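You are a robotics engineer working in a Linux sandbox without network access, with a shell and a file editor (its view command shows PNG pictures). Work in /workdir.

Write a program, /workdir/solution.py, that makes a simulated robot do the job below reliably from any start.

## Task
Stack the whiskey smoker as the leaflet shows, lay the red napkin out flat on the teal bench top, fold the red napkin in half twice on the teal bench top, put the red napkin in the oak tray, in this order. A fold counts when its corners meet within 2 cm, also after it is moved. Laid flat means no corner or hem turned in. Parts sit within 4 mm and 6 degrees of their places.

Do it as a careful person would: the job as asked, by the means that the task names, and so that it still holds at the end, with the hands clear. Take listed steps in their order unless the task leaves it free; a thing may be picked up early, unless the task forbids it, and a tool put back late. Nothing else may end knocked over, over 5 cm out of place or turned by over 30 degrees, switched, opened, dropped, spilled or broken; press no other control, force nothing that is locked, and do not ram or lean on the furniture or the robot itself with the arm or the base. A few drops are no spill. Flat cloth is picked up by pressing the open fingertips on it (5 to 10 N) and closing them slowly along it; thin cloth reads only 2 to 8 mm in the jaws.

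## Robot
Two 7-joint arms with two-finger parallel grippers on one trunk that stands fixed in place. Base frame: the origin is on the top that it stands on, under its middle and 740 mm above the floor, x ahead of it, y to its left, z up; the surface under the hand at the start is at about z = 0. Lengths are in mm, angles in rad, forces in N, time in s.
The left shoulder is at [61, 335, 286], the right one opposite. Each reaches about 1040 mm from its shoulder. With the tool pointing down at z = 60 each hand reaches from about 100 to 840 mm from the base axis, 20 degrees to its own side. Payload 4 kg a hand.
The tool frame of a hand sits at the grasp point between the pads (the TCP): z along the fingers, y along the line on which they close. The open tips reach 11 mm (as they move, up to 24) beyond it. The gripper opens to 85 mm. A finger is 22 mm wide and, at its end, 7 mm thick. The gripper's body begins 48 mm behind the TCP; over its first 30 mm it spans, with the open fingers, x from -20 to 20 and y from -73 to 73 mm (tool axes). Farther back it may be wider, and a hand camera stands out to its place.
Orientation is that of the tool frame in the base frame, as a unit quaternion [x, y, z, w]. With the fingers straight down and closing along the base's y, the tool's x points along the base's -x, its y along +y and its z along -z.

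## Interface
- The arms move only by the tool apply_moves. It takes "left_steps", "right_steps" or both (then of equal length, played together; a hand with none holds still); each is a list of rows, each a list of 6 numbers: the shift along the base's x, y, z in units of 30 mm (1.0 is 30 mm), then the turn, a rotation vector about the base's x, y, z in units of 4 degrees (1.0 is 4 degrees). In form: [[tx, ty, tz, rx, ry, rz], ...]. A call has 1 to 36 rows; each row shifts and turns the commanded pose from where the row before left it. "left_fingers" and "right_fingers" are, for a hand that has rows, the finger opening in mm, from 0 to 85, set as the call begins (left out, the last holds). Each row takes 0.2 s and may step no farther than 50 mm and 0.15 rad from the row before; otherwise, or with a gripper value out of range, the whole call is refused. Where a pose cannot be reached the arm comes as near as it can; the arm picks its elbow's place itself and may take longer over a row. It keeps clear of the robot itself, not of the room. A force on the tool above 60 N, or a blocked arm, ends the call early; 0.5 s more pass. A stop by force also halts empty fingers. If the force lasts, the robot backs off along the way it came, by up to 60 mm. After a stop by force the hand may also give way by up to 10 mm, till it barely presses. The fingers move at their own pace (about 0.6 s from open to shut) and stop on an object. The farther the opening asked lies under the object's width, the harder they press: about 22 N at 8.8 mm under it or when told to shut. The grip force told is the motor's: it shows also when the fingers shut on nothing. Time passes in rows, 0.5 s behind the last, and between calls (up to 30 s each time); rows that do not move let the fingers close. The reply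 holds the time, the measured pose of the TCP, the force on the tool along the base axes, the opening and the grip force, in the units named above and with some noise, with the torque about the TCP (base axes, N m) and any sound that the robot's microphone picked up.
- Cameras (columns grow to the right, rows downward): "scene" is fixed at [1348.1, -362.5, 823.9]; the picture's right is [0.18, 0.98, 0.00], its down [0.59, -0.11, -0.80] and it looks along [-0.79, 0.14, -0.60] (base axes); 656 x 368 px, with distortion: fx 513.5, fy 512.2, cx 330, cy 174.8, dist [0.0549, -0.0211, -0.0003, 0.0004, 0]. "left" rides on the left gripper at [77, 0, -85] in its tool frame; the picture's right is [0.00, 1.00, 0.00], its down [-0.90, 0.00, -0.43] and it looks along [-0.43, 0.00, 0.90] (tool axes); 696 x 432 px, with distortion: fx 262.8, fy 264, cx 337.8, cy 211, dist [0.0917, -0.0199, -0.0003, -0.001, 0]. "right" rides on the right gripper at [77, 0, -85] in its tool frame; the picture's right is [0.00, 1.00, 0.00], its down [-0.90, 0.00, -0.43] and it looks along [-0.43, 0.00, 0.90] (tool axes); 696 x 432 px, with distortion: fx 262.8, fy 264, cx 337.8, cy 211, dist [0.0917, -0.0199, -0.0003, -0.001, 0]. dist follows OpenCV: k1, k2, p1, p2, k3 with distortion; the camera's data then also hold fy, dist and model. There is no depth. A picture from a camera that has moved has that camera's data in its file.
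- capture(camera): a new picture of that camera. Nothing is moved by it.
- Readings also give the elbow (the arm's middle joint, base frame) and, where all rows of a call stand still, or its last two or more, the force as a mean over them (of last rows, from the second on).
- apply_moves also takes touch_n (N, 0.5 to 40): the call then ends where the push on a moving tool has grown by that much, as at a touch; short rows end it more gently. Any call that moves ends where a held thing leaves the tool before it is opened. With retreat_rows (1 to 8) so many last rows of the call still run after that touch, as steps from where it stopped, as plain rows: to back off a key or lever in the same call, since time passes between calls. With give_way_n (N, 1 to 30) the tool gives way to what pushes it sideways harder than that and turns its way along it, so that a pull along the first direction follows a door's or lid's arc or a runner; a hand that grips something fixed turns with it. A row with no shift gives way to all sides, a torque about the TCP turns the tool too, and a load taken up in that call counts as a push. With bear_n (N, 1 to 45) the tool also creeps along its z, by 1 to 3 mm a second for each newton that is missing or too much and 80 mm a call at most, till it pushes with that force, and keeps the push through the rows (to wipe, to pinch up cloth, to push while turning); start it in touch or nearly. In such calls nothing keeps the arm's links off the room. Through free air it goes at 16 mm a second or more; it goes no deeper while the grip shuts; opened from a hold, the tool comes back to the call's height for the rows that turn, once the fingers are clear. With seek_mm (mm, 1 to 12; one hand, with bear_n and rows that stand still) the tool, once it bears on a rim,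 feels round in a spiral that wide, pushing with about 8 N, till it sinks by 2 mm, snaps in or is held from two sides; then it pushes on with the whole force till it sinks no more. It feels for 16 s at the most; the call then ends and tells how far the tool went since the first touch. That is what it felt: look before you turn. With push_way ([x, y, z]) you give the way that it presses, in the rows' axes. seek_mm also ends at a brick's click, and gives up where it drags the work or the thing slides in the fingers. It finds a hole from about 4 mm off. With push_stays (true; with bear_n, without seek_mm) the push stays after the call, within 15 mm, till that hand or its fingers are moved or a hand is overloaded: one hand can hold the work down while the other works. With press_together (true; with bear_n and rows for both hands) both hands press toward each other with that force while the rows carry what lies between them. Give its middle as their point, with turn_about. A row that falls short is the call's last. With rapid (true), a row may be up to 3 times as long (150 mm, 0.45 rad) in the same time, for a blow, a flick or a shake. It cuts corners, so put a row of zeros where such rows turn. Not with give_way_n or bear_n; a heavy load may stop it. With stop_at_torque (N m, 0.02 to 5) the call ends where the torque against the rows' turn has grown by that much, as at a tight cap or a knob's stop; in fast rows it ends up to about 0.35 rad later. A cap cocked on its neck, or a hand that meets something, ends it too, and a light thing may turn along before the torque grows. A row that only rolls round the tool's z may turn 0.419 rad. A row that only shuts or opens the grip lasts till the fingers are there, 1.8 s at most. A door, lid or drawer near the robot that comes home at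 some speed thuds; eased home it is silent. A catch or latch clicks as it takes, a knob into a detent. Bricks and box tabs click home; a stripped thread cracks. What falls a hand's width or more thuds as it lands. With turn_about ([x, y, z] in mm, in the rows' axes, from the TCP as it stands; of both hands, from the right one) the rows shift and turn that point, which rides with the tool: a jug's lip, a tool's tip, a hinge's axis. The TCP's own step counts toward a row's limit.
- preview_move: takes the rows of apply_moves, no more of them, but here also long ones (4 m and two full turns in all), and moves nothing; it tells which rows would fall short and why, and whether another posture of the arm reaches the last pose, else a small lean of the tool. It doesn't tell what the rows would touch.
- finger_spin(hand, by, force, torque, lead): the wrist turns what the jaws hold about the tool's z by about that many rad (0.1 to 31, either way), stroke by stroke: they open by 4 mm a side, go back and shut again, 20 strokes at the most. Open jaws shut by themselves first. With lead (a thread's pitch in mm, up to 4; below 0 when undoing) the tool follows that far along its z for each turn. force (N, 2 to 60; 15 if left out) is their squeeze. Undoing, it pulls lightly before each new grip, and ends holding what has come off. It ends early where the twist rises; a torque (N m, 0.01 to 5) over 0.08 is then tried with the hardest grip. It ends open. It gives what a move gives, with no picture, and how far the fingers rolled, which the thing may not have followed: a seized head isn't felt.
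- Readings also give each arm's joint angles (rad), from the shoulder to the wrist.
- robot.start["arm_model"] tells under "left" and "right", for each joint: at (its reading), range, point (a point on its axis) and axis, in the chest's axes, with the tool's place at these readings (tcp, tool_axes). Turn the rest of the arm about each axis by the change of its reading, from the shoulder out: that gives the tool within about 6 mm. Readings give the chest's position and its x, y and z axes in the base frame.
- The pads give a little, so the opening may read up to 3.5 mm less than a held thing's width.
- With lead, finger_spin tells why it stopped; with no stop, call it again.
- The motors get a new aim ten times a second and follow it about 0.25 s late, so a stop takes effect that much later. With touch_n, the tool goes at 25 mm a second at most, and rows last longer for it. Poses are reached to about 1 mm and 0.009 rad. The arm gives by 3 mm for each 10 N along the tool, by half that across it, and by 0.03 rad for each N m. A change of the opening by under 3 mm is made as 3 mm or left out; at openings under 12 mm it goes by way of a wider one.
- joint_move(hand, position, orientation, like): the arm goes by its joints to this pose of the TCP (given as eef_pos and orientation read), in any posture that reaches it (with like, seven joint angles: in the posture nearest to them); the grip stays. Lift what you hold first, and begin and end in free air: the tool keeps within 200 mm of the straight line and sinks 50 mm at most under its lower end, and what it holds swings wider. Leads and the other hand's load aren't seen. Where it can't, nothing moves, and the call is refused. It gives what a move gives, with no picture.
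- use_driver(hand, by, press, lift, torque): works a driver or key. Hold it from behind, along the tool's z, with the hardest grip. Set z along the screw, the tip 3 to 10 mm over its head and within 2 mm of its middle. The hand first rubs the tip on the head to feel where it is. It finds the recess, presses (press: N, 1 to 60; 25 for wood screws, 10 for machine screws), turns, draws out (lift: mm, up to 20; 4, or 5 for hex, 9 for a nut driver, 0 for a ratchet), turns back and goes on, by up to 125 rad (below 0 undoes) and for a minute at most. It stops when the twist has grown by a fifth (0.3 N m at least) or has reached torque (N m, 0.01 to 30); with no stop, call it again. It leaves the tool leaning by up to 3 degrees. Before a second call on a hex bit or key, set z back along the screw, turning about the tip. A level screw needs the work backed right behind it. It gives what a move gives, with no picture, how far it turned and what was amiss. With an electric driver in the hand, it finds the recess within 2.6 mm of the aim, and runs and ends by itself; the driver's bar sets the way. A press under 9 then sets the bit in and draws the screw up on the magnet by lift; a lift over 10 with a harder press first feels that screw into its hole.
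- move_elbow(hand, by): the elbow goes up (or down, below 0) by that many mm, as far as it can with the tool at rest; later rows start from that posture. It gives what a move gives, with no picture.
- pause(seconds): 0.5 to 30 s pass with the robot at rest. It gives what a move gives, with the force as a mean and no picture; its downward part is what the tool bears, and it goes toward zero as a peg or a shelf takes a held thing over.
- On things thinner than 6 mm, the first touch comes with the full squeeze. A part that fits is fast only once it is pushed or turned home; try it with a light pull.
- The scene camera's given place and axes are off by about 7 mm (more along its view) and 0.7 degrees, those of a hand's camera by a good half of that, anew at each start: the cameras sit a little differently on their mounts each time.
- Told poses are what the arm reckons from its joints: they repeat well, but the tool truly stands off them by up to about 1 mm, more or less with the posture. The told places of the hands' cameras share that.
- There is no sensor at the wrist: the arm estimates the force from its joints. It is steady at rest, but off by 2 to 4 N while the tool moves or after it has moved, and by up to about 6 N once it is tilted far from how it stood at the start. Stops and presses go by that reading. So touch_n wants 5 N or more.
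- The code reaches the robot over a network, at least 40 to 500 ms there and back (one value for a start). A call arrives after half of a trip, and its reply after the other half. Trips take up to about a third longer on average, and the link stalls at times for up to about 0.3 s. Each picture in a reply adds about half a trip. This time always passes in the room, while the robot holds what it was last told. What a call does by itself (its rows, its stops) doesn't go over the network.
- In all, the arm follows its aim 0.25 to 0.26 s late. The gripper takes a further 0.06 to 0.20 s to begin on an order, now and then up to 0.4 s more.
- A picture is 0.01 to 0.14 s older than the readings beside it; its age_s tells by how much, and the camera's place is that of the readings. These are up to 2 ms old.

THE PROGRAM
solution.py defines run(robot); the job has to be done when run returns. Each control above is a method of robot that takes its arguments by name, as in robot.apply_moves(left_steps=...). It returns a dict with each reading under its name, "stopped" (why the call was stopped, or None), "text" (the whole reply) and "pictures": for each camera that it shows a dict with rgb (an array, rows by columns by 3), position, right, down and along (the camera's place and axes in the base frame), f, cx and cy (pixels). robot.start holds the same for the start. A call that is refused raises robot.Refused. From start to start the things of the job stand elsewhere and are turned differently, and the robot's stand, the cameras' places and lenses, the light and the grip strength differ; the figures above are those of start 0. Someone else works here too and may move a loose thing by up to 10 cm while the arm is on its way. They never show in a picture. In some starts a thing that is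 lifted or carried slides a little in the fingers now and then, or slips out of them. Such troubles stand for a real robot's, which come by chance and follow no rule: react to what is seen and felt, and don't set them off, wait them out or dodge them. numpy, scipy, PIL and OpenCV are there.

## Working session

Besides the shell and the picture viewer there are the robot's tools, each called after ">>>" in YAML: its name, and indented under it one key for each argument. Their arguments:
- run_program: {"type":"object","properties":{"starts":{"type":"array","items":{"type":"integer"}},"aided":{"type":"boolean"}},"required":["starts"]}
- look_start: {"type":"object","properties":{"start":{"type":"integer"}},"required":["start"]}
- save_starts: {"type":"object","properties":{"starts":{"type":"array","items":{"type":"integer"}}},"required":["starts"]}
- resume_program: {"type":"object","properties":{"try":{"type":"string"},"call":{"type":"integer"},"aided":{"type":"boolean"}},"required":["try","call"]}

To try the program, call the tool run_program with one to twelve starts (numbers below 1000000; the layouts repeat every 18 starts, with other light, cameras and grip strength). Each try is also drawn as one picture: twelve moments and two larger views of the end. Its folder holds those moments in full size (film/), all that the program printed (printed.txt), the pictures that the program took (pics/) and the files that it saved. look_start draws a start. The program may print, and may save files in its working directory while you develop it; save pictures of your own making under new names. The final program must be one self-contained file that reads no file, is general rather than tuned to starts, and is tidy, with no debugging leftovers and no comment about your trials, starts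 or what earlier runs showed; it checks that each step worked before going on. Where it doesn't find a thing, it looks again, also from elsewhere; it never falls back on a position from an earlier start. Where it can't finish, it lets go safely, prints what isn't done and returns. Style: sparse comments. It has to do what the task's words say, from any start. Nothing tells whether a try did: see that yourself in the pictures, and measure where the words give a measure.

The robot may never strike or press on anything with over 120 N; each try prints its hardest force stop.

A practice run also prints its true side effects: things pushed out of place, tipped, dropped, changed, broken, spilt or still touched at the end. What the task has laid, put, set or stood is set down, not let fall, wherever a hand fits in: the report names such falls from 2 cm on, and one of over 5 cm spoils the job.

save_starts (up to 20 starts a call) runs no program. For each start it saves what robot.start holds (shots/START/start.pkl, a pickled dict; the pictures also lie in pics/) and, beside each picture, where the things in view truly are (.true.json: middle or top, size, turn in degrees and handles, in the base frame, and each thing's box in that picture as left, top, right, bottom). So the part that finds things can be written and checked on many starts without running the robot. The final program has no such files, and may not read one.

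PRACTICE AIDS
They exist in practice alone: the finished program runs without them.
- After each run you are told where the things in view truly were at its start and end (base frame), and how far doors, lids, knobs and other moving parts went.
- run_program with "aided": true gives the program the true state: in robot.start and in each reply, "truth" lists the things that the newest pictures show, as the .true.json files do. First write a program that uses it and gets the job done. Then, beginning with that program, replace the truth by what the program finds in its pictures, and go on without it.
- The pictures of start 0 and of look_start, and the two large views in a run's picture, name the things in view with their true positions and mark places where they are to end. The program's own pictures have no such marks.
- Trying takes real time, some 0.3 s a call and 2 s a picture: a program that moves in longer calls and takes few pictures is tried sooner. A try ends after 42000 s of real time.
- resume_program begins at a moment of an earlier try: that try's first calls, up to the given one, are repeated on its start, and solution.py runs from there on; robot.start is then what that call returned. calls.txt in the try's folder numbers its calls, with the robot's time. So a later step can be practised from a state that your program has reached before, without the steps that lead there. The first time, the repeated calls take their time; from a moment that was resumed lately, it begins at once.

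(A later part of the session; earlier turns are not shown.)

```bash
cd /workdir; cat src/c_arms.py src/e_cloth.py
```

```text
class Arms:
    """Moves and looks, in bench coordinates."""

    def __init__(self, robot):
        self.robot, self.state, self.frame = robot, robot.start, Frame()
        self.mount = {hand: np.zeros(6) for hand in HANDS}
        chest = np.array(robot.start['chest position'])
        self.shoulders = {hand: chest + robot.start['arm_model'][hand]['point'][1] for hand in HANDS}

    def shoulder(self, hand):
        return self.frame.from_base(self.shoulders[hand])[:2]

    def outward(self, hand, uv):
        return heading_of(np.asarray(uv) - self.shoulder(hand))

    def unwound(self, hand, pose):
        """The wrist cannot turn through the heading that points straight away from the shoulder."""
        outward = self.outward(hand, pose[:2])
        return pose._replace(heading=outward + (pose.heading - outward) % 360)

    def can_head(self, hand, uv, heading, margin=25):
        return abs(wrap(heading - self.outward(hand, uv))) > margin

    def attitude(self, hand, pose):
        """The tool's rotation at a pose, leaning as far as it takes to keep the wrist within reach."""
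        rotation = self.frame.rotation(pose)
        arm, tool = self.frame.to_base(pose[:3]) - self.shoulders[hand], rotation.apply([0, 0, 1])
        cosines = (arm @ arm + HAND_LENGTH ** 2 - np.square(WRIST_REACH)) / (2 * norm(arm) * HAND_LENGTH)
        angle = np.arccos(unit(arm) @ tool)
        excess = angle - np.clip(angle, *np.arccos(np.clip(cosines, -1, 1)))
        return Rotation.from_rotvec(unit(np.cross(tool, arm)) * excess) * rotation

    def rotation(self, hand):
        return Rotation.from_quat(self.state[hand + '_orientation'])

    def pose(self, hand):
        yaw, pitch, roll = (self.rotation(hand) * DOWN.inv()).as_euler('ZYX', degrees=True)
        pose = Pose(*self.frame.from_base(self.state[hand + '_eef_pos']), yaw - self.frame.yaw, pitch, roll)
        pose = self.unwound(hand, pose)
        wound = np.degrees(self.state[hand + '_joint angles'][6]) * MIRROR[hand]
        slip = wound + 180 - (pose.heading - self.outward(hand, pose[:2]))
        return pose._replace(heading=pose.heading + 360 * round(slip / 360))

    def width(self, hand):
        return self.state[hand + '_width']

    def look(self, hand):
        picture = self.robot.capture(camera=hand)['pictures'][hand]
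        return HandView(picture, self.frame, self.state[hand + '_eef_pos'], self.rotation(hand), self.width(hand),
                        self.mount[hand])

    def play(self, rows, fingers=None, **options):
        for first in range(0, len(next(iter(rows.values()))), 36):
            steps = {hand + '_steps': np.array(rows[hand][first:first + 36], float).tolist() for hand in rows}
            steps.update({hand + '_fingers': float(w) for hand, w in (fingers or {}).items() if first == 0})
            self.state = self.robot.apply_moves(**steps, **options)
            if self.state['stopped']:
                break
        return self.state['stopped']

    def row(self, *shift):
        return np.r_[np.array(shift) @ self.frame.axes / 30, 0, 0, 0]

    def rest(self, hands, rows=2, opening=None, **options):
        fingers = None if opening is None else {hand: opening for hand in hands}
        return self.play({hand: np.zeros((rows, 6)) for hand in hands}, fingers, **options)

    def glide(self, paths, speed=45, fingers=None, settle=0, **options):
        """Both hands pass through their poses in step. Returns why they were stopped, if they were."""
        now = {hand: self.pose(hand) for hand in paths}
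        turned = {hand: self.rotation(hand) for hand in paths}
        rows = {hand: [] for hand in paths}
        for i in range(max(map(len, paths.values()))):
            aims = {hand: self.unwound(hand, path[min(i, len(path) - 1)]) for hand, path in paths.items()}
            spans = {hand: np.subtract(aims[hand], now[hand]) for hand in paths}
            count = int(max(max(norm(s[:3]) / speed, norm(s[3:]) / 8) for s in spans.values())) + 1
            for hand, span in spans.items():
                shift = span[:3] @ self.frame.axes / count
                for k in range(1, count + 1):
                    rotation = self.attitude(hand, Pose(*(now[hand] + span * k / count)))
                    turn = (rotation * turned[hand].inv()).as_rotvec(degrees=True)
                    turn *= min(1, 8.5 / max(norm(turn), 1e-9))
                    turned[hand] = Rotation.from_rotvec(turn, degrees=True) * turned[hand]
                    rows[hand].append(np.r_[shift / 30, turn / 4])
            now = aims
        return self.play({hand: rows[hand] + [np.zeros(6)] * settle for hand in rows}, fingers, **options)

    def miss(self, hand, pose):
        turn = (self.attitude(hand, pose) * self.rotation(hand).inv()).magnitude()
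        return max(norm(np.subtract(self.pose(hand)[:3], pose[:3])), np.degrees(turn) / 2)

    def move(self, speed=45, fingers=None, within=3.0, **paths):
        """Glides and makes sure of the arrival. Returns False where a held thing left the fingers."""
        paths = {hand: [path] if isinstance(path, Pose) else list(path) for hand, path in paths.items()}
        for _ in range(4):
            stopped = self.glide(paths, speed, fingers, settle=int(within < 2))
            if stopped and 'left the tool' in stopped:
                return False
            if stopped:
                raise Blocked('an arm was stopped on its way: ' + stopped)
            paths, fingers = {hand: path[-1:] for hand, path in paths.items()}, None
            if all(self.miss(hand, path[0]) <= within for hand, path in paths.items()):
                return True
        if any(self.miss(hand, path[0]) > 12 for hand, path in paths.items()):
            raise Blocked('a pose is out of reach')
        return True

    def raised(self, hand, z):
        pose = self.pose(hand)
        return pose._replace(z=max(z, pose.z))

    def travel(self, height, fingers=None, **poses):
        """Up to that height, across, and down to the poses."""
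        return self.move(fingers=fingers, **{hand: [self.raised(hand, height), pose._replace(z=max(height, pose.z)), pose]
                                             for hand, pose in poses.items()})

    def take_posture(self, hand, pose):
        """Goes to a pose with the elbow up and the wrist unwound."""
        pose = self.unwound(hand, pose)
        outward = self.outward(hand, pose[:2])
        swing, wrist = np.radians([outward + self.frame.yaw, pose.heading - outward - 180]) * MIRROR[hand]
        try:
            self.state = self.robot.joint_move(
                hand=hand, position=self.frame.to_base(pose[:3]).tolist(),
                orientation=self.frame.rotation(pose).as_quat().tolist(),
                like=[float(swing), 0.5, 0.0, 1.1, 0.0, 1.5, float(wrist)])
        except self.robot.Refused:
            self.move(**{hand: pose})
            self.raise_elbow(hand)

    def raise_elbow(self, hand):
        try:
            self.state = self.robot.move_elbow(hand=hand, by=200)
        except self.robot.Refused:
            pass


# inward halves the corner; flaw is about 1 for a square, sharp corner between straight hems.
Corner = namedtuple('Corner', 'index place inward flaw')


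class Cloth:
    """The napkin's outline as one picture shows it."""

    def __init__(self, view, bench, centre=(0, 0), span=300, z=1.0):
        self.view, self.grid = view, Grid(np.subtract(centre, span), np.add(centre, span), span / 300)
        grid = self.grid
        self.rgb, seen = view.colours(grid.uv, z)
        green = tints(self.rgb, seen)[0]
        seen[[0, -1]] = seen[:, [0, -1]] = False
        core = largest(grid.grow(grid.grow(seen & (green < -0.38), 3), -5))
        tinted = seen & (green < np.where(bench.is_top(grid.uv, 5), -0.22, -0.37))
        self.mask = ndimage.binary_fill_holes(largest(tinted & grid.grow(core, 14)))
        self.area = self.mask.sum() * grid.step ** 2
        self.corners, self.whole = [], False
        if self.area < 600:
            return
        self.middle = grid.uv[self.mask].mean(0)
        points = ndimage.gaussian_filter1d(grid.place(outline(self.mask)[::-1]), 1.5, axis=0, mode='wrap')
        run = np.r_[0, np.cumsum(norm(np.diff(points, axis=0)))]
        self.points = np.stack([np.interp(np.arange(0, run[-1]), run, c) for c in points.T], -1)
        self.hidden = grid.read(grid.grow(~seen, 4), self.points) > 0
        self.whole = not self.hidden.any()
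        self.hemmed = self.find_hems(green)
        before, after = self.points - np.roll(self.points, 16, 0), np.roll(self.points, -16, 0) - self.points
        turn = np.degrees(np.arctan2(cross(before, after), (before * after).sum(1)))
        peaks = (turn > 30) & (turn == ndimage.maximum_filter1d(turn, 31, mode='wrap'))
        self.corners = [self.corner(i) for i in np.nonzero(peaks)[0] if not self.part(self.hidden, i - 15, i + 15).any()]

    @staticmethod
    def part(values, first, last):
        return np.take(values, np.arange(first, last), 0, mode='wrap')

    def find_hems(self, green):
        """Which points of the outline lie on a hem, not on a fold: the first stripe runs one check inside a hem."""
        along = unit(np.roll(self.points, -8, 0) - np.roll(self.points, 8, 0))
        depths = np.arange(14, 49)
        across = self.grid.read(green, self.points[:, None] + depths[:, None] * (along @ [[0, 1], [-1, 0]])[:, None])
        across = ndimage.uniform_filter1d(across, 15, axis=0, mode='wrap')
        return (np.abs(depths[across.argmax(1)] - CHECK) < 4.5) & (across.max(1) > np.median(across, 1) + 0.04)

    def hems(self, index, near, far):
        """Fits a line to the outline on either side: where they meet, their directions, and how rough they are."""
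        tip, lines, rough = self.points[index], [], 0
        for first, last in ((-far, -near), (near, far)):
            points = self.part(self.points, index + first, index + last)
            middle = points.mean(0)
            along = np.linalg.svd(points - middle)[2][0]
            lines.append((middle, along * np.sign(along @ (middle - tip))))
            rough += np.std(cross(points - middle, along))
        (a, p), (b, q) = lines
        return (a + p * cross(b - a, q) / cross(p, q) if abs(p @ q) < 0.94 else tip), p, q, rough

    def corner(self, index):
        tip = self.points[index]
        meet, p, q, rough = self.hems(index, 8, 55)
        angle = np.degrees(np.arccos(np.clip(p @ q, -1, 1)))
        flaw = rough / 1.5 + abs(angle - 90) / 10 + max(norm(meet - tip) - 2, 0) / 3
        if flaw < 2.5:
            return Corner(index, meet + unit(p + q) * max(norm(meet - tip) - 2, 0), unit(p + q), flaw)
        return Corner(index, tip, unit(self.part(self.points, index - 30, index + 31).mean(0) - tip), flaw)

    def bow(self, a, b):
        """How far the outline from corner a to corner b strays from a straight line."""
        points = self.part(self.points, a.index, a.index + (b.index - a.index) % len(self.points))
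        trim = min(20, len(points) // 3)
        return np.abs(cross(points[trim:len(points) - trim] - a.place, unit(b.place - a.place))).max()

    def rectangle(self, long, short, slack):
        """If the outline is a rectangle of that size, its corners, each with the mm that its tip lacks as flaw."""
        if not self.whole:
            return None
        corners = []
        for index in np.sort(cdist(cv2.boxPoints(cv2.minAreaRect(np.float32(self.points))), self.points).argmin(1)):
            meet, p, q, _ = self.hems(index, 22, 85)
            corners.append(Corner(index, meet, unit(p + q), norm(self.points - meet).min()))
        sides = list(zip(corners, corners[1:] + corners[:1]))
        lengths = np.sort([norm(a.place - b.place) for a, b in sides])
        if np.abs(lengths - [short, short, long, long]).max() < slack and max(self.bow(a, b) for a, b in sides) < slack:
            return corners
        return None

    def doubt(self, corner):
        """From 0 for what is surely one of the napkin's own corners to 8."""
        sides = [self.part(self.hemmed, corner.index + first, corner.index + first + 60) for first in (-72, 12)]
        return 0.6 * min(corner.flaw, 5) + 5 * (1 - np.mean(sides))

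    def pair_doubt(self, a, b):
        """Low where the outline from corner a to corner b is one whole hem."""
        length, run = norm(a.place - b.place), (b.index - a.index) % len(self.points)
        whole = self.part(self.hemmed, a.index, a.index + run).mean() * (run < 1.15 * SIDE) * (length > SIDE - 35)
        return self.doubt(a) + self.doubt(b) - 4 * whole + max(SIDE - 15 - length, 0) / 50
```

```bash
cd /workdir; cat src/f_napkin.py
```

```text
# depth is the inner finger's distance from the tip. A roll sets the outer finger on the bench,
# where it pushes up the tips of all layers.
Bite = namedtuple('Bite', 'opening depth roll')
BITES = {1: Bite(45, 30, 0), 2: Bite(48, 36, 5), 4: Bite(54, 42, 7)}
TIPS = tip_reach(0)


class Napkin:
    """Finding, pinching and letting go of the napkin."""
    PARKED = {'left': Pose(265, 70, 300, 90), 'right': Pose(-230, -60, 330, 135)}

    def __init__(self, arms, bench):
        self.arms, self.bench = arms, bench

    def holds(self, hand):
        return 0.6 < self.arms.width(hand) < 14

    def overview(self):
        """Looks at the whole napkin from above, with both hands empty."""
        arms, centre = self.arms, np.zeros(2)
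        for attempt in range(5):
            pose = Pose(np.clip(centre[0], -250, 90), np.clip(centre[1], -150, 130) - 60, 430 + 15 * attempt, 180, 10)
            arms.travel(200, dict(left=85, right=85), left=self.PARKED['left'], right=pose)
            for hand in HANDS if attempt == 0 else ():
                arms.raise_elbow(hand)
            cloth = Cloth(arms.look('right'), self.bench, centre)
            if cloth.whole:
                break
            centre = cloth.middle if cloth.area > 600 else 200 * way(90 + 120 * attempt)
        if cloth.area < 5000:
            raise Failed('the napkin was not found')
        return cloth

    def usable(self, corner):
        """Whether both fingers find the bench top, or both the tray's floor, at a corner."""
        bench, fingers = self.bench, corner.place + np.outer((-16, 8, 34), corner.inward)
        return bench.is_tray(fingers, -34).all() or (not bench.is_tray(fingers, 20).any() and fingers[:, 1].max() < bench.front)

    def grip_at(self, corner, heading, bite=BITES[1]):
        place = corner.place + corner.inward * (bite.depth - bite.opening / 2 - 0.4 * bite.roll)
        floor = (TRAY_FLOOR + 3) * self.bench.is_tray(place)
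        return Pose(*place, floor + tip_reach(bite.opening) + 4 + 0.5 * bite.roll, heading, 0,
                    bite.roll * np.sign(way(heading + 90) @ corner.inward))

    def headings(self, corners, wished):
        """For each hand the heading that shuts along its corner's diagonal and leaves room for both, and its cost."""
        arms, options = self.arms, []
        for hand, corner in corners.items():
            options.append([])
            for i, heading in enumerate(heading_of(corner.inward) + np.array([90, 270, 65, 115, 245, 295])):
                if arms.can_head(hand, corner.place, heading, 22):
                    pose = self.grip_at(corner, heading)
                    twist = np.clip((abs(wrap(heading - wished)) - 70) / 10, 0, 4) + abs(wrap(heading - wished)) / 500
                    options[-1].append((pose, (i > 1) + twist + max(6 - self.bench.room(pose, 45), 0)))

        def cost(choice):
            poses = dict(zip(corners, (pose for pose, _ in choice)))
            apart = cdist(*(self.bench.hand_points(poses.get(hand, self.PARKED[hand]), 45) for hand in HANDS)).min()
            return sum(own for _, own in choice) + 0.5 * max(45 - apart, 0)

        best = min(product(*options), key=cost)
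        return {hand: pose.heading for hand, (pose, _) in zip(corners, best)}, cost(best)

    def pinch(self, hand, corner, heading, bite=BITES[1]):
        """From just above a corner, looks at it once more and pinches it. Returns the corner as it was found."""
        arms = self.arms
        for attempt in range(3):
            cloth = Cloth(arms.look(hand), self.bench, corner.place, 120)
            near = [c for c in cloth.corners if norm(c.place - corner.place) < 35 and c.inward @ corner.inward > 0.5]
            if near:
                found = min(near, key=lambda c: norm(c.place - corner.place) + 3 * min(c.flaw, 5))
                if found.flaw > 2.5 > corner.flaw:
                    found = found._replace(inward=corner.inward)
                heading -= np.clip(np.degrees(np.arcsin(cross(corner.inward, found.inward))), -15, 15)
                corner = found
            elif cloth.grid.read(cloth.mask, corner.place + 18 * corner.inward) < 0.5:
                return None
            if not self.usable(corner._replace(place=corner.place + 4 * corner.inward)):
                return None
            pose = self.grip_at(corner._replace(place=corner.place + 4 * attempt * corner.inward), heading, bite)
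            arms.move(**{hand: [pose._replace(z=pose.z + 25), pose]}, speed=30)
            arms.rest([hand], 2, bear_n=8)
            # The hand follows the outer finger, so that the inner one stays put and the napkin does not slide.
            rise = TIPS - tip_reach(bite.opening) - bite.opening / 2 * np.sin(np.radians(bite.roll))
            follow = arms.row(*corner.inward * bite.opening / 4, rise / 2)
            arms.play({hand: [follow, follow, arms.row(0, 0, 1)]}, {hand: 4})
            arms.play({hand: [arms.row(0, 0, 1), arms.row(0, 0, 0)]}, {hand: 0})
            if self.holds(hand):
                return corner
            arms.move(**{hand: [arms.raised(hand, 50), pose._replace(z=95)]})
            arms.rest([hand], 1, bite.opening)
        return None

    def take(self, corners, headings):
        """Pinches these corners, one hand after the other."""
        self.arms.travel(190, {hand: BITES[1].opening for hand in corners},
                         **{hand: self.grip_at(c, headings[hand])._replace(z=95) for hand, c in corners.items()})
        return all(self.pinch(hand, corner, headings[hand]) is not None for hand, corner in corners.items())

    def release(self, hands):
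        arms = self.arms
        arms.rest(hands, 1, 32)
        arms.move(**{hand: arms.raised(hand, 110) for hand in hands}, speed=30)

    def iron(self, strokes, stations, floor):
        """Shut fingers pass through stations of (distance along the stroke, height of their tips over the floor)."""
        arms = self.arms
        arms.glide({hand: [Pose(*(start[:2] + outward * along), floor + height + TIPS, *start[3:]) for along, height in stations]
                    for hand, (start, outward) in strokes.items()}, 14, {hand: 0 for hand in strokes})
        arms.move(**{hand: arms.raised(hand, 110) for hand in strokes})

    def release_tips(self, outwards, floor=0):
        """Lets go of pinched tips with the inner finger pinning the cloth, and presses out their humps."""
        arms = self.arms
        starts = {hand: arms.pose(hand) for hand in outwards}
        arms.glide({hand: [start._replace(z=floor + TIPS + z) for z in (2, -1.5)] for hand, start in starts.items()}, 14)
        arms.play({hand: [arms.row(*outward * 8, -0.2)] * 2 for hand, outward in outwards.items()}, {hand: 32 for hand in outwards})
        arms.glide({hand: [arms.raised(hand, floor + 62)] for hand in outwards})
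        self.iron({hand: (starts[hand], outwards[hand]) for hand in outwards},
                  [(-12, 37), (-12, 36), (-12, 15), (9, 15), (9, -2), (9, -2.5), (9, 9)], floor)

    def lay_down(self):
        """Lowers whatever the hands still hold onto the bench."""
        arms = self.arms
        held = [hand for hand in HANDS if self.holds(hand)]
        if held:
            paths = {}
            for hand in held:
                pose = arms.pose(hand)
                u = -MIRROR[hand] * (120 if len(held) == 2 else 60)
                if pose.z > 60:
                    paths[hand] = [pose._replace(z=max(pose.z, 150)), Pose(u, 20, max(pose.z, 150), 90), Pose(u, -100, 45, 90)]
            if paths:
                arms.move(**{hand: paths.get(hand, arms.pose(hand) if hand in held else self.PARKED[hand]) for hand in HANDS})
            self.release(held)

    def recover(self):
        for hand in HANDS:
            self.arms.glide({hand: [self.arms.raised(hand, 120)]}, 20)
            self.arms.raise_elbow(hand)
        self.lay_down()


class Spreader(Napkin):
    def best_pair(self, cloth, whim):
        """The two corners most likely to be neighbours, with the headings that will not twist them."""
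        corners = [c for c in cloth.corners if self.usable(c)]
        pairs = [(cloth.pair_doubt(a, b) + whim * np.random.normal(), a, b)
                 for a, b in permutations(corners, 2) if 190 < norm(a.place - b.place) < SIDE + 30]
        best, best_cost = None, 24
        for doubt, a, b in sorted(pairs, key=lambda pair: pair[0])[:12]:
            right, left = sorted((a, b), key=lambda c: c.place @ (1, 0.6))
            pair, line = {'left': left, 'right': right}, heading_of(left.place - right.place)
            if all(230 < norm(c.place - self.arms.shoulder(hand)) < 760 for hand, c in pair.items()):
                headings, cost = self.headings(pair, line)
                cost += doubt + abs(line - 90) / 60 - (a.place + b.place)[1] / 600
                if cost < best_cost:
                    best, best_cost = (pair, headings), cost
        return best

    def trail(self, cloth):
        """Picks the napkin up anywhere and draws it out across the bench."""
        arms, bench, grid = self.arms, self.bench, cloth.grid
        hand = 'left' if cloth.middle[0] > -60 else 'right'
        reach = norm(grid.uv - arms.shoulder(hand))
        free = (bench.is_top(grid.uv, 45) | bench.is_tray(grid.uv, -60)) & (reach > 240) & (reach < 740)
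        inside = grid.uv[free & grid.grow(cloth.mask, -12)]
        if not len(inside):
            raise Failed('no part of the napkin is within reach')
        holds = [c for c in cloth.corners if self.usable(c) and 240 < norm(c.place - arms.shoulder(hand)) < 740]
        holds += [Corner(0, inside[np.random.randint(len(inside))], way(0), 9) for _ in range(3)]
        hold = min(holds, key=lambda c: self.headings({hand: c}, 135)[1] + min(c.flaw, 6) + 4 * np.random.random())
        other = HANDS[hand == 'left']
        arms.travel(200, **{other: self.PARKED[other]})
        if self.take({hand: hold}, self.headings({hand: hold}, 135)[0]):
            up = arms.pose(hand)._replace(u=cloth.middle[0], v=cloth.middle[1], z=330)
            arms.move(**{hand: [up, Pose(-80, 90, 430, 135), Pose(-80, 90, 340, 135), Pose(100, -110, 45, 135)]}, speed=30)

    def hang(self):
        """Lifts the held corners and swings them abreast, keeping their distance."""
        arms = self.arms
        starts = {hand: arms.pose(hand) for hand in HANDS}
        left, right = (np.array(starts[hand][:2]) for hand in HANDS)
        half, paths = norm(left - right) / 2, {hand: [] for hand in HANDS}
        for hand, k in product(HANDS, np.linspace(0, 1, 5)):
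            end = arms.unwound(hand, Pose(-MIRROR[hand] * half, 60, 390, 90))
            middle = (1 - k) * (left + right) / 2 + k * np.array([0, 60])
            place = middle - MIRROR[hand] * half * way((1 - k) * heading_of(left - right) + k * 90)
            paths[hand].append(Pose(*place, 100 + 290 * k, (1 - k) * starts[hand].heading + k * end.heading))
        return arms.move(**paths)

    def spread(self, full_span):
        """Pulls the held napkin taut and draws it up over the bench's front edge."""
        arms, bench = self.arms, self.bench
        if not self.hang():
            return
        if not full_span:
            arms.glide({hand: [Pose(-MIRROR[hand] * (HALF + 8), 60, 390, 90)] for hand in HANDS}, 5, touch_n=6)
        half = (arms.pose('left').u - arms.pose('right').u) / 2 + (2 if full_span else -4)
        end = max(-155 - np.clip(145 - half, 0, 30), np.interp(-half + np.arange(-45, 16, 10), *bench.back).max() + 28)
        paths = {}
        for hand in HANDS:
            u, sign = -MIRROR[hand] * half - 15, MIRROR[hand]
            turn = next((t for t in (45, 60, 75) if bench.room(Pose(u - 13 * sign, end - 13, TIPS, 90 + sign * t), 0) > 3), 90)
            paths[hand] = [Pose(u, bench.front + 50, 390, 90), Pose(u, bench.front + 50, 150, 90), Pose(u, bench.front - 20, 70, 90),
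                           Pose(u, end + 20, 55, 90 + sign * turn), Pose(u, end, 34, 90 + sign * turn)]
        if all(map(self.holds, HANDS)) and arms.move(speed=40, **paths) and abs(half - 146) < 12:
            self.release_tips({hand: unit(np.array([-MIRROR[hand], -1.0])) for hand in HANDS})

    def smooth(self, corner):
        """Strokes a tip that stands up outward and presses it down."""
        hand = 'left' if corner.place[0] > 0 else 'right'
        other = HANDS[hand == 'left']
        headings, cost = self.headings({hand: corner}, 135)
        if cost < 6:
            self.arms.travel(200, **{other: self.PARKED[other]})
            start = Pose(*corner.place, 95, headings[hand])
            self.arms.travel(190, {hand: 0}, **{hand: start})
            self.iron({hand: (start, -corner.inward)}, [(-corner.flaw - 24, 30), (-corner.flaw - 24, 5), (-7, 5), (-7, -2),
                                                        (-7, -2.5), (-7, 9)], 0)

    def lay_flat(self):
        """Returns the corners of the flat napkin."""
        best, idle, smoothed = 0, 0, False
        for _ in range(20):
            cloth = self.overview()
            corners = cloth.rectangle(SIDE, SIDE, 13)
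            if corners and all(map(self.usable, corners)):
                blunt = [c for c in corners if c.flaw > 10.5]
                if not blunt:
                    return corners
                if not smoothed and max(c.flaw for c in blunt) < 28:
                    for corner in blunt:
                        self.smooth(corner)
                    smoothed = True
                    continue
            idle = 0 if cloth.area > min(1.05 * best, 0.95 * SIDE ** 2) else idle + 1
            best, smoothed = max(best, cloth.area), False
            choice = self.best_pair(cloth, 0.8 * max(idle - 1, 0)) if idle < 5 else None
            if choice is None:
                best = 0
                self.trail(cloth)
            elif self.take(*choice):
                self.spread(abs(norm(choice[0]['left'].place - choice[0]['right'].place) - SIDE) < 10)
            self.lay_down()
        raise Failed('the napkin could not be laid flat')
```

```bash
cd /workdir; cat dev/x14.py; cat dev/xlib.py; cat dev/hooks.py; cat dev/build.sh; cat dev/L.sh
```

```text
_rect = Cloth.rectangle
def _r(s, *a):
    k = _rect(s, *a); log('box', a, k and [(np.round(c.place).tolist(), round(c.flaw)) for c in k]); return k
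Cloth.rectangle = _r

class W(Folder):
    def tipped(self, uv, z, heading, pitch=0, roll=0):
        pose, frame = Pose(*uv, z, heading, pitch, roll), self.arms.frame
        return Pose(*(pose[:3] - frame.rotation(pose).apply([0, 0, TIPS]) @ frame.axes.T), heading, pitch, roll)

    def side(self, hand, a, b):
        cloth = Cloth(self.arms.look(hand), self.bench, (a + b) / 2, 230)
        out = []
        for p in (a, b):
            near = [c for c in cloth.corners if norm(c.place - p) < 30]
            q = cloth.hems(min(near, key=lambda c: norm(c.place - p)).index, 20, 70)[0] if near else p
            out.append(q if norm(q - p) < 15 else p)
        log('side', a, b, '->', *out)
        return out

    def press(self, hand, place, heading, opening):
        pose = Pose(*place, tip_reach(opening) + 4, heading)
        self.arms.move(**{hand: [pose._replace(z=pose.z + 25), pose]}, speed=30, within=1.5)
        self.arms.rest([hand], 2, bear_n=8)

    def gather(self, hands, opening):
        arms = self.arms; rise = TIPS - tip_reach(opening)
        arms.play({h: [arms.row(0, 0, rise / 2)] * 2 + [arms.row(0, 0, 1)] for h in hands}, {h: 4 for h in hands})
        arms.play({h: [arms.row(0, 0, 1), arms.row(0, 0, 0)] for h in hands}, {h: 0 for h in hands})

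    def edge(self, hand, u):
        view = self.arms.look(hand)
        try:
            t = view.truth if hasattr(view, 'truth') else {x['name']: x for x in self.arms.robot.truth}
            t = t['teal bench top']; y = np.radians(t['yaw']); f = self.arms.frame
            e = [f.from_base(np.array(t['top']) + 350 * np.array([np.sin(y), -np.cos(y), 0]) + s * np.array([np.cos(y), np.sin(y), 0])) for s in (-400, 400)]
            self.true_front = np.interp(u, [e[0][0], e[1][0]], [e[0][1], e[1][1]])
        except KeyError:
            self.true_front = getattr(self, 'true_front', self.bench.front + 1)
        log('edge', self.true_front)
        return self.true_front

    def faces(self, u, front, roll, opening=44):
        arms = self.arms; r = np.radians(roll)
        axis, shut = np.array([-np.sin(r), -np.cos(r)]), np.array([-np.cos(r), np.sin(r)])
        def at(v, z, w): return Pose(u, *(np.array([front + v, z]) - axis * tip_reach(w) + shut * w / 2), 90, 0, roll)
        low = 7 - opening * np.sin(r)
        arms.move(left=[at(45, 40, opening), at(45, low, opening)], fingers={'left': opening}, speed=30)
        tips(arms, 'low', 'left')
        arms.move(left=[at(4, low, opening), at(4, 2, opening)], speed=10)
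        tips(arms, 'scooped', 'left')
        arms.glide({'left': [at(2, 3, 0)]}, opening / 4 + 1, {'left': 0})
        arms.rest(['left'], 2)
        tips(arms, 'faces', 'left')
        return np.array([u, front + 2])

    def wipe(self, holds, flap, end, speed=30, last=10):
        """holds: hand -> (u, heading, pitch, roll)"""
        front = self.bench.front
        return self.arms.move(speed=speed, **{h: [self.tipped((u, v), z, *att) for v, z in (
            (front + 40, flap + 35), (front + 40, flap - 55), (front - 20, 45), (end + 25, 25), (end, last))] for h, (u, *att) in holds.items()})

    def first(self, k, overhang, opening, style):
        arms, front = self.arms, self.bench.front
        heads = {'left': 90, 'right': 270}
        ends = {h: sorted(sorted((c.place for c in k), key=lambda p: MIRROR[h] * p[0])[:2], key=lambda p: p[1]) for h in HANDS}
        def grip(h):
            a, b = ends[h]; inward = way(heading_of(b - a) + 90 * MIRROR[h])
            return (a + b) / 2 + 12 * inward + unit(b - a) * 1.5, heading_of(b - a) + heads[h]
        arms.travel(190, {h: opening for h in HANDS}, **{h: Pose(*grip(h)[0], 140, grip(h)[1]) for h in HANDS})
        for h in HANDS: ends[h] = self.side(h, *ends[h])
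        tips(arms, 'flat')
        for h in HANDS: self.press(h, *grip(h), opening)
        self.gather(HANDS, opening)
        at = {h: np.array(arms.pose(h)[:2]) for h in HANDS}
        tips(arms, 'pinched %s' % np.round([at['left'], at['right']], 1).tolist(), 'left')
        if not all(map(self.holds, HANDS)): return False
        half = norm(at['left'] - at['right']) / 2 + 1; flap = 167 - opening / 2
        mid = (at['left'] + at['right']) / 2
        if not arms.move(speed=30, **{h: self.tipped((mid[0] - MIRROR[h] * half, mid[1]), flap + 35, heads[h]) for h in HANDS}): return False
        tips(arms, 'hung'); arms.look_scene()
        end = front + overhang - flap + 4
        if not self.wipe({h: (-15 - MIRROR[h] * half, heads[h], 0, 0) for h in HANDS}, flap, end): return False
        tips(arms, 'laid')
        if style == 0:
            self.release(HANDS)
        else:
            self.release_tips({h: np.array([0, -1.]) for h in HANDS}, 1)
        return True

    def second(self, k, shift, roll):
        arms, front = self.arms, self.bench.front
        k = sorted((c.place for c in k), key=lambda p: p[1]); crease, hem = sorted(k[:2], key=lambda p: p[0]), sorted(k[2:], key=lambda p: p[0])
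        u = (hem[0][0] + hem[1][0]) / 2
        opening = 34
        def back():
            a, b = crease
            return (a + b) / 2 + way(heading_of(b - a) - 90) * 14 - unit(b - a) * 2, heading_of(b - a) + 90
        arms.travel(190, {'left': 44, 'right': opening}, left=Pose(u + 200, front - 10, 200, 90), right=Pose(*back()[0], 140, back()[1]))
        crease = self.side('right', *crease)
        arms.move(right=Pose(*back()[0] - [0, 120], 200, 180), left=Pose(u, front - 10, 200, 90))
        edge = self.edge('left', u)
        C = tips(arms, 'strip', 'left'); u = C[:, 0].mean() - shift
        arms.move(left=self.tipped((u, front + 45), 120, 90, 0, roll))
        tip = self.faces(u, edge, roll)
        if not self.holds('left'): return False
        arms.move(right=Pose(*back()[0], 70, back()[1]))
        self.press('right', *back(), opening); self.gather(['right'], opening)
        at = np.array(arms.pose('right')[:2])
        tips(arms, 'pinched2 %s' % np.round([tip, at], 1).tolist())
        if not self.holds('right'): return False
        half, mid, line = norm(tip - at) / 2 + 1, (tip + at) / 2, heading_of(tip - at); flap = 152
        def both(middle, z, line): return {'left': self.tipped(middle + half * way(line), z, line + 90, 0, roll), 'right': self.tipped(middle - half * way(line), z, line + 180, 10)}
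        path = [both(mid, 40, line), both(mid - [0, 20], flap + 50, line)]
        if not arms.move(speed=25, **{h: [p[h] for p in path] for h in HANDS}): return False
        tips(arms, 'hung2'); arms.look_scene()
        path = [both(np.array([0, 110 + 100 * t]), flap + 50, line + (90 - line) * t) for t in np.linspace(0.2, 1, 5)]
        if not arms.move(speed=25, **{h: [p[h] for p in path] for h in HANDS}): return False
        end = front - 12 - flap + 4
        if not self.wipe({'left': (half, 180, 0, roll), 'right': (-half, 270, 10, 0)}, flap, end, 25, 13): return False
        tips(arms, 'laid2'); arms.look('left'); arms.look_scene()
        arms.rest(HANDS, 2, 16)
        arms.move(speed=15, left=[self.tipped((half + 25, end), 18, 180, 0, roll), self.tipped((half + 40, end), 90, 180, 0, roll)], right=arms.raised('right', 110))
        return True

    def push(self, k, overhang):
        arms = self.arms
        k = sorted((c.place for c in k), key=lambda p: p[1]); back = (k[0] + k[1]) / 2; T = max(k[2:], key=lambda p: p[0])
        z = tip_reach(85) + 0.3
        arms.travel(190, {'left': 85}, left=Pose(back[0], back[1] - 28, 90, 180), right=self.PARKED['right'])
        go = self.bench.front + overhang - T[1]
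        arms.move(left=Pose(back[0], back[1] - 28, z, 180), speed=15, within=1.5)
        arms.move(left=[Pose(back[0], back[1] - 11 + go, z, 180), Pose(back[0], back[1] - 18 + go, z, 180), Pose(back[0], back[1] - 20 + go, 150, 180)], speed=12)
        tips(arms, 'pushed %.0f' % go, 'left')

    def carry_off(self, style, roll):
        arms, front = self.arms, self.bench.front
        C = tips(arms, 'before', 'left')
        arms.travel(150, {'left': 44}, left=Pose(C[:, 0].mean(), front - 10, 150, 90))
        edge = self.edge('left', C[:, 0].mean())
        u = np.median(C[:, 0]) - 12
        arms.move(left=self.tipped((u, front + 45), 100, 90, 0, roll))
        tip = self.faces(u, edge, roll)
        if not self.holds('left'): return False
        centre = self.bench.tray.mean(0)
        if style < 2:
            d = way(315)
            if not arms.move(left=[self.tipped(tip - [50, 50], 150, 90, 0, roll), self.tipped(tip - [60, 80], 270, 90, 0, roll)], speed=25): return False
            tips(arms, 'hung3', 'left'); arms.look_scene()
            st = ((-100, 270), (-100, 240), (-40, 215), (30, 140), (85, 60), (112, 18)) if style == 0 else ((-185, 270), (-185, 232), (-130, 222), (-40, 170), (40, 100), (90, 50), (112, 18))
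            path = [self.tipped(centre + a * d, z, 0, 0, roll if z > 70 else 22) for a, z in st]
            if not arms.move(left=path[:2], speed=30): return False
            arms.look_scene()
            if not arms.move(left=path[2:], speed=22): return False
            out, att = way(270), (0, 0, 22)
        else:
            d = way(135)
            path = [self.tipped(tip + [10, -15], 70, 100, 0, 30), self.tipped((140, 150), 100, 150, 0, 15), self.tipped(centre - 100 * d, 100, 180, 0, 0)]
            if not arms.move(left=path, speed=20): return False
            arms.look_scene()
            path = [self.tipped(centre + a * d, z, 180, 0, 0) for a, z in ((0, 90), (80, 45), (108, 18))]
            if not arms.move(left=path, speed=20, within=8): return False
            out, att = way(90), (180, 0, 0)
        tips(arms, 'laid3', 'left')
        p = arms.pose('left')
        arms.rest(['left'], 2, 16)
        arms.move(left=[p._replace(u=p.u + 10 * out[0], z=p.z + 8), p._replace(u=p.u + 12 * out[0], z=120)], speed=15, within=8)
        arms.move(left=Pose(centre[0] - 90, centre[1], 250, 90, -5), fingers={'left': 85})
        tips(arms, 'stowed', 'left'); arms.look_scene()
        return True

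def _scene(s):
    p = s.robot.capture(camera='scene')['pictures']['scene']; _n[0] += 1
    cv2.imwrite('scene%03d.png' % _n[0], p['rgb'][..., ::-1])
Arms.look_scene = _scene

def loose(cloth):
    cloth.whole = True
    return _rect(cloth, 200, 200, 999)

def run(robot):
    np.random.seed(0)
    arms = Arms(robot); bench = Bench(arms); bench.survey()
    i = VARIANT(robot)
    log('VARIANT', i); print('variant', i)
    Stacker(arms, bench).run(); save_setup(arms, bench); log('STACKED call', _count[0])
    s, w = Spreader(arms, bench), W(arms, bench)
    _ov = s.overview
    def ov():
        if arms.state['time'] > 400: raise Failed('dev time limit')
        return _ov()
    s.overview = ov
    hang = i % 4 == 3
    while True:
        k = s.lay_flat(); log('FLAT call', _count[0])
        if w.first(k, -45 if hang else 25, (36, 30, 44)[i % 3], i // 6): break
        log('first failed'); s.lay_down()
    c = w.overview(); log('FOLD1 call', _count[0]); c.rectangle(SIDE, HALF, 15); k = loose(c)
    ok = w.fold(FOLDS[1], k) if hang else w.second(k, (10, 14, 17)[i % 4], (40, 48)[i // 6])
    log('second', bool(ok))
    if not ok: w.lay_down()
    c = w.overview(); log('FOLD2 call', _count[0]); c.rectangle(HALF, HALF, 15); k = loose(c)
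    if c.area > 0.36 * SIDE ** 2: return
    w.push(k, 22)
    log('carry', w.carry_off(i % 3, 40))

def tips(arms, tag, hand='right'):
    v = arms.look(hand)
    for t in arms.robot.truth:
        if t['name'] == 'red napkin':
            c = arms.frame.from_base(t['own_corners']); log('RES', tag, np.round(c).astype(int).tolist(), 'top', t['top_z'], 'v', v.index); return c
def VARIANT(robot): return int(np.argmin(norm(np.array([[540.6, 54.3, 281.9], [458.6, 35.5, 257.2], [543.3, 8.2, 316.5], [542.3, -33.0, 322.0], [543.3, -7.1, 283.6], [459.1, 22.6, 245.7], [375.1, -5.1, 343.2], [542.1, 33.5, 314.0], [543.6, -6.2, 318.6], [538.4, 72.8, 309.6], [536.9, 85.5, 297.4], [538.6, 73.5, 331.0], [540.3, 52.3, 312.1], [457.8, 39.8, 248.7], [542.2, -40.6, 293.7], [539.9, 62.4, 287.0], [375.6, -17.0, 341.4], [458.9, 31.0, 255.9]]) - robot.start['left_eef_pos'])))


import pickle, time, traceback, sys, os
_log = open('log.txt', 'w', buffering=1)
def log(*a):
    print(*[np.round(x, 1).tolist() if isinstance(x, (np.ndarray, tuple)) else round(float(x), 2) if isinstance(x, (float, np.floating)) else x for x in a], file=_log)
_A = []
_count = [0]
class Counting:
    def __init__(s, r): s._r = r; s.start = r.start; s.Refused = r.Refused; s.truth = r.start.get('truth', [])
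    def __getattr__(s, n):
        f = getattr(s._r, n)
        def g(**k):
            _count[0] += 1
            out = f(**k)
            if out.get('pictures'): s.truth = out.get('truth', [])
            if n != 'capture':
                a = _A[0] if _A else None
                if a is not None and n != 'preview_move':
                    keep = a.state; a.state = out
                    hs = [h for h in HANDS if h + '_steps' in k or k.get('hand') == h]
                    log(' #%d t%.0f' % (_count[0], out['time']), ' '.join('%s(%.1f %.1f %.1f h%.0f p%.0f r%.0f) w%.1f g%.0f Fz%.0f' % (h[0], *a.pose(h), out[h + '_width'], out[h + '_gripper_force'], out[h + '_ft_force'][2]) for h in hs), {x: k[x] for x in k if x in ('touch_n', 'bear_n', 'seek_mm')} or '', (out['stopped'] or '')[8:70])
                    if n == 'move_elbow' or 'blocked' in (out['stopped'] or ''): log('   J', [np.round(out[h + '_joint angles'], 1).tolist() for h in (hs if n == 'move_elbow' else HANDS)], 'was', np.round(keep[hs[0] + '_joint angles'], 1).tolist())
                    if 'seek_mm' in k: log(out['text'][:400])
                    a.state = keep
            return out
        return g
_init = Arms.__init__
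def _i(s, r): _init(s, r); _A.append(s)
Arms.__init__ = _i
_look = Arms.look
_n = [0]
def _l(s, hand):
    v = _look(s, hand); _n[0] += 1; v.index = _n[0]
    d = dict(v.picture); d['rgb'] = cv2.imencode('.png', d['rgb'])[1]
    pickle.dump(dict(picture=d, tcp=v.tcp, quat=v.rotation.as_quat(), width=s.width(hand), frame=(s.frame.origin[:2], s.frame.yaw), mount=s.mount[hand], truth=s.robot.truth, hand=hand), open('v%03d.pkl' % _n[0], 'wb'))
    log('  look', hand, 'v%03d' % _n[0], sys._getframe(1).f_code.co_name)
    return v
Arms.look = _l
def nap():
    a = _A[0]
    for t in a.robot.truth:
        if t['name'] == 'red napkin':
            c = a.frame.from_base(t['own_corners'])
            log('  NAP', np.round(c).astype(int).tolist(), 'open', t.get('lies_open'), 'top', t.get('top_z'))
            return c
_ci = Cloth.__init__
def _c(s, view, *a, **k):
    _ci(s, view, *a, **k)
    log('  cloth v%03d area %.2f whole %d' % (getattr(view, 'index', 0), s.area / SIDE ** 2, s.whole), ' '.join('(%.0f %.0f f%.1f)' % (*c.place, c.flaw) for c in s.corners)); nap()
Cloth.__init__ = _c
def trace(cls, *names):
    for name in names:
        def make(f, name):
            def g(s, *a, **k):
                log('>', name, *[x.name if isinstance(x, Part) else x for x in a if not isinstance(x, (View, list, dict, Cloth, Corner, Fold))])
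                r = f(s, *a, **k)
                if r is not None: log('<', name, r if isinstance(r, (np.ndarray, bool, str, float, int)) else '')
                return r
            return g
        setattr(cls, name, make(getattr(cls, name), name))
trace(Stacker, 'add', 'pick', 'search', 'measure_top', 'set_down', 'make_room')
trace(Napkin, 'overview', 'pinch', 'release')
trace(Spreader, 'trail', 'take', 'spread', 'recover', 'lay_down', 'lay_flat', 'smooth')
trace(Folder, 'lift_layers', 'fold', 'stow')
_fm = fit_mount
def fit_mount(*a, **k):
    r = _fm(*a, **k); log('mount', r[0], 'err', r[2]); return r
_run = run
def run(robot):
    try:
        _run(Counting(robot))
    except Exception:
        log(traceback.format_exc()); print(traceback.format_exc()[-150:])
def save_setup(arms, bench):
    pickle.dump(dict(mount=arms.mount, frame=(arms.frame.origin[:2], arms.frame.yaw), places={p.name: v for p, v in bench.places.items()}, front=bench.front, tray=bench.tray, back=bench.back, stacked=len(bench.stacked)), open('setup.pkl', 'wb'))
def restore(robot):
    arms = Arms.__new__(Arms); _A.append(arms); S = SETUP
    arms.robot, arms.state, arms.frame = robot, robot.start, Frame(*S['frame'])
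    arms.mount = {h: np.array(m) for h, m in S['mount'].items()}
    arms.shoulders = {'left': np.array([61, 335, 286.]), 'right': np.array([61, -335, 286.])}
    bench = Bench(arms); bench.places = {p: np.array(S['places'][p.name]) for p in PARTS}
    bench.front, bench.tray, bench.back = S['front'], np.array(S['tray']), np.array(S['back'])
    bench.stacked = list(PARTS[:S.get('stacked', 1)])
    save_setup(arms, bench)
    return arms, bench
def truth_corners(arms, hand='right'):
    v = arms.look(hand)
    for t in arms.robot.truth:
        if t['name'] == 'red napkin': return arms.frame.from_base(t['own_corners']), t
#!/bin/bash
# build.sh xN [setup run] : dev build
cd /workdir; cat src/[a-z]_*.py dev/xlib.py dev/$1.py dev/hooks.py > solution.py
if [ -n "$2" ]; then python3 - $2 >> solution.py <<'P'
import sys, pickle, numpy as np
d = pickle.load(open(f'/workdir/runs/{sys.argv[1]}/setup.pkl', 'rb'))
def plain(x):
    if isinstance(x, dict): return {k: plain(v) for k, v in x.items()}
    if isinstance(x, (tuple, list)): return [plain(v) for v in x]
    return np.asarray(x).tolist()
print('SETUP =', plain(d))
P
fi
python3 -m py_compile solution.py && echo built
#!/bin/bash
# compact log: L.sh run [from] [to]
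awk '!(/NAP/ && $0==last){print} /NAP/{last=$0}' $(ls -d /workdir/runs/$1 2>/dev/null || ls -d /workdir/runs/$1_* | head -1)/log.txt | grep -v "^< \|truth_corners" | sed 's/ w\([0-9]\)\./ w\1:/g; s/\.[0-9]\([ )]\)/\1/g; s/ r-\?[01])/)/g; s/ p-\?[01]\([ )]\)/\1/g; s/, / /g; s/  look \(.\)[a-z]* v0*\([0-9]*\).*/ \1\2/; s/{.bear_n.: 8}/B/' | awk '/^ [lrs][0-9]+$/{printf "%s", $0; next}{print}' | sed -n "${2:-1},${3:-999}p" | cut -c1-200
```

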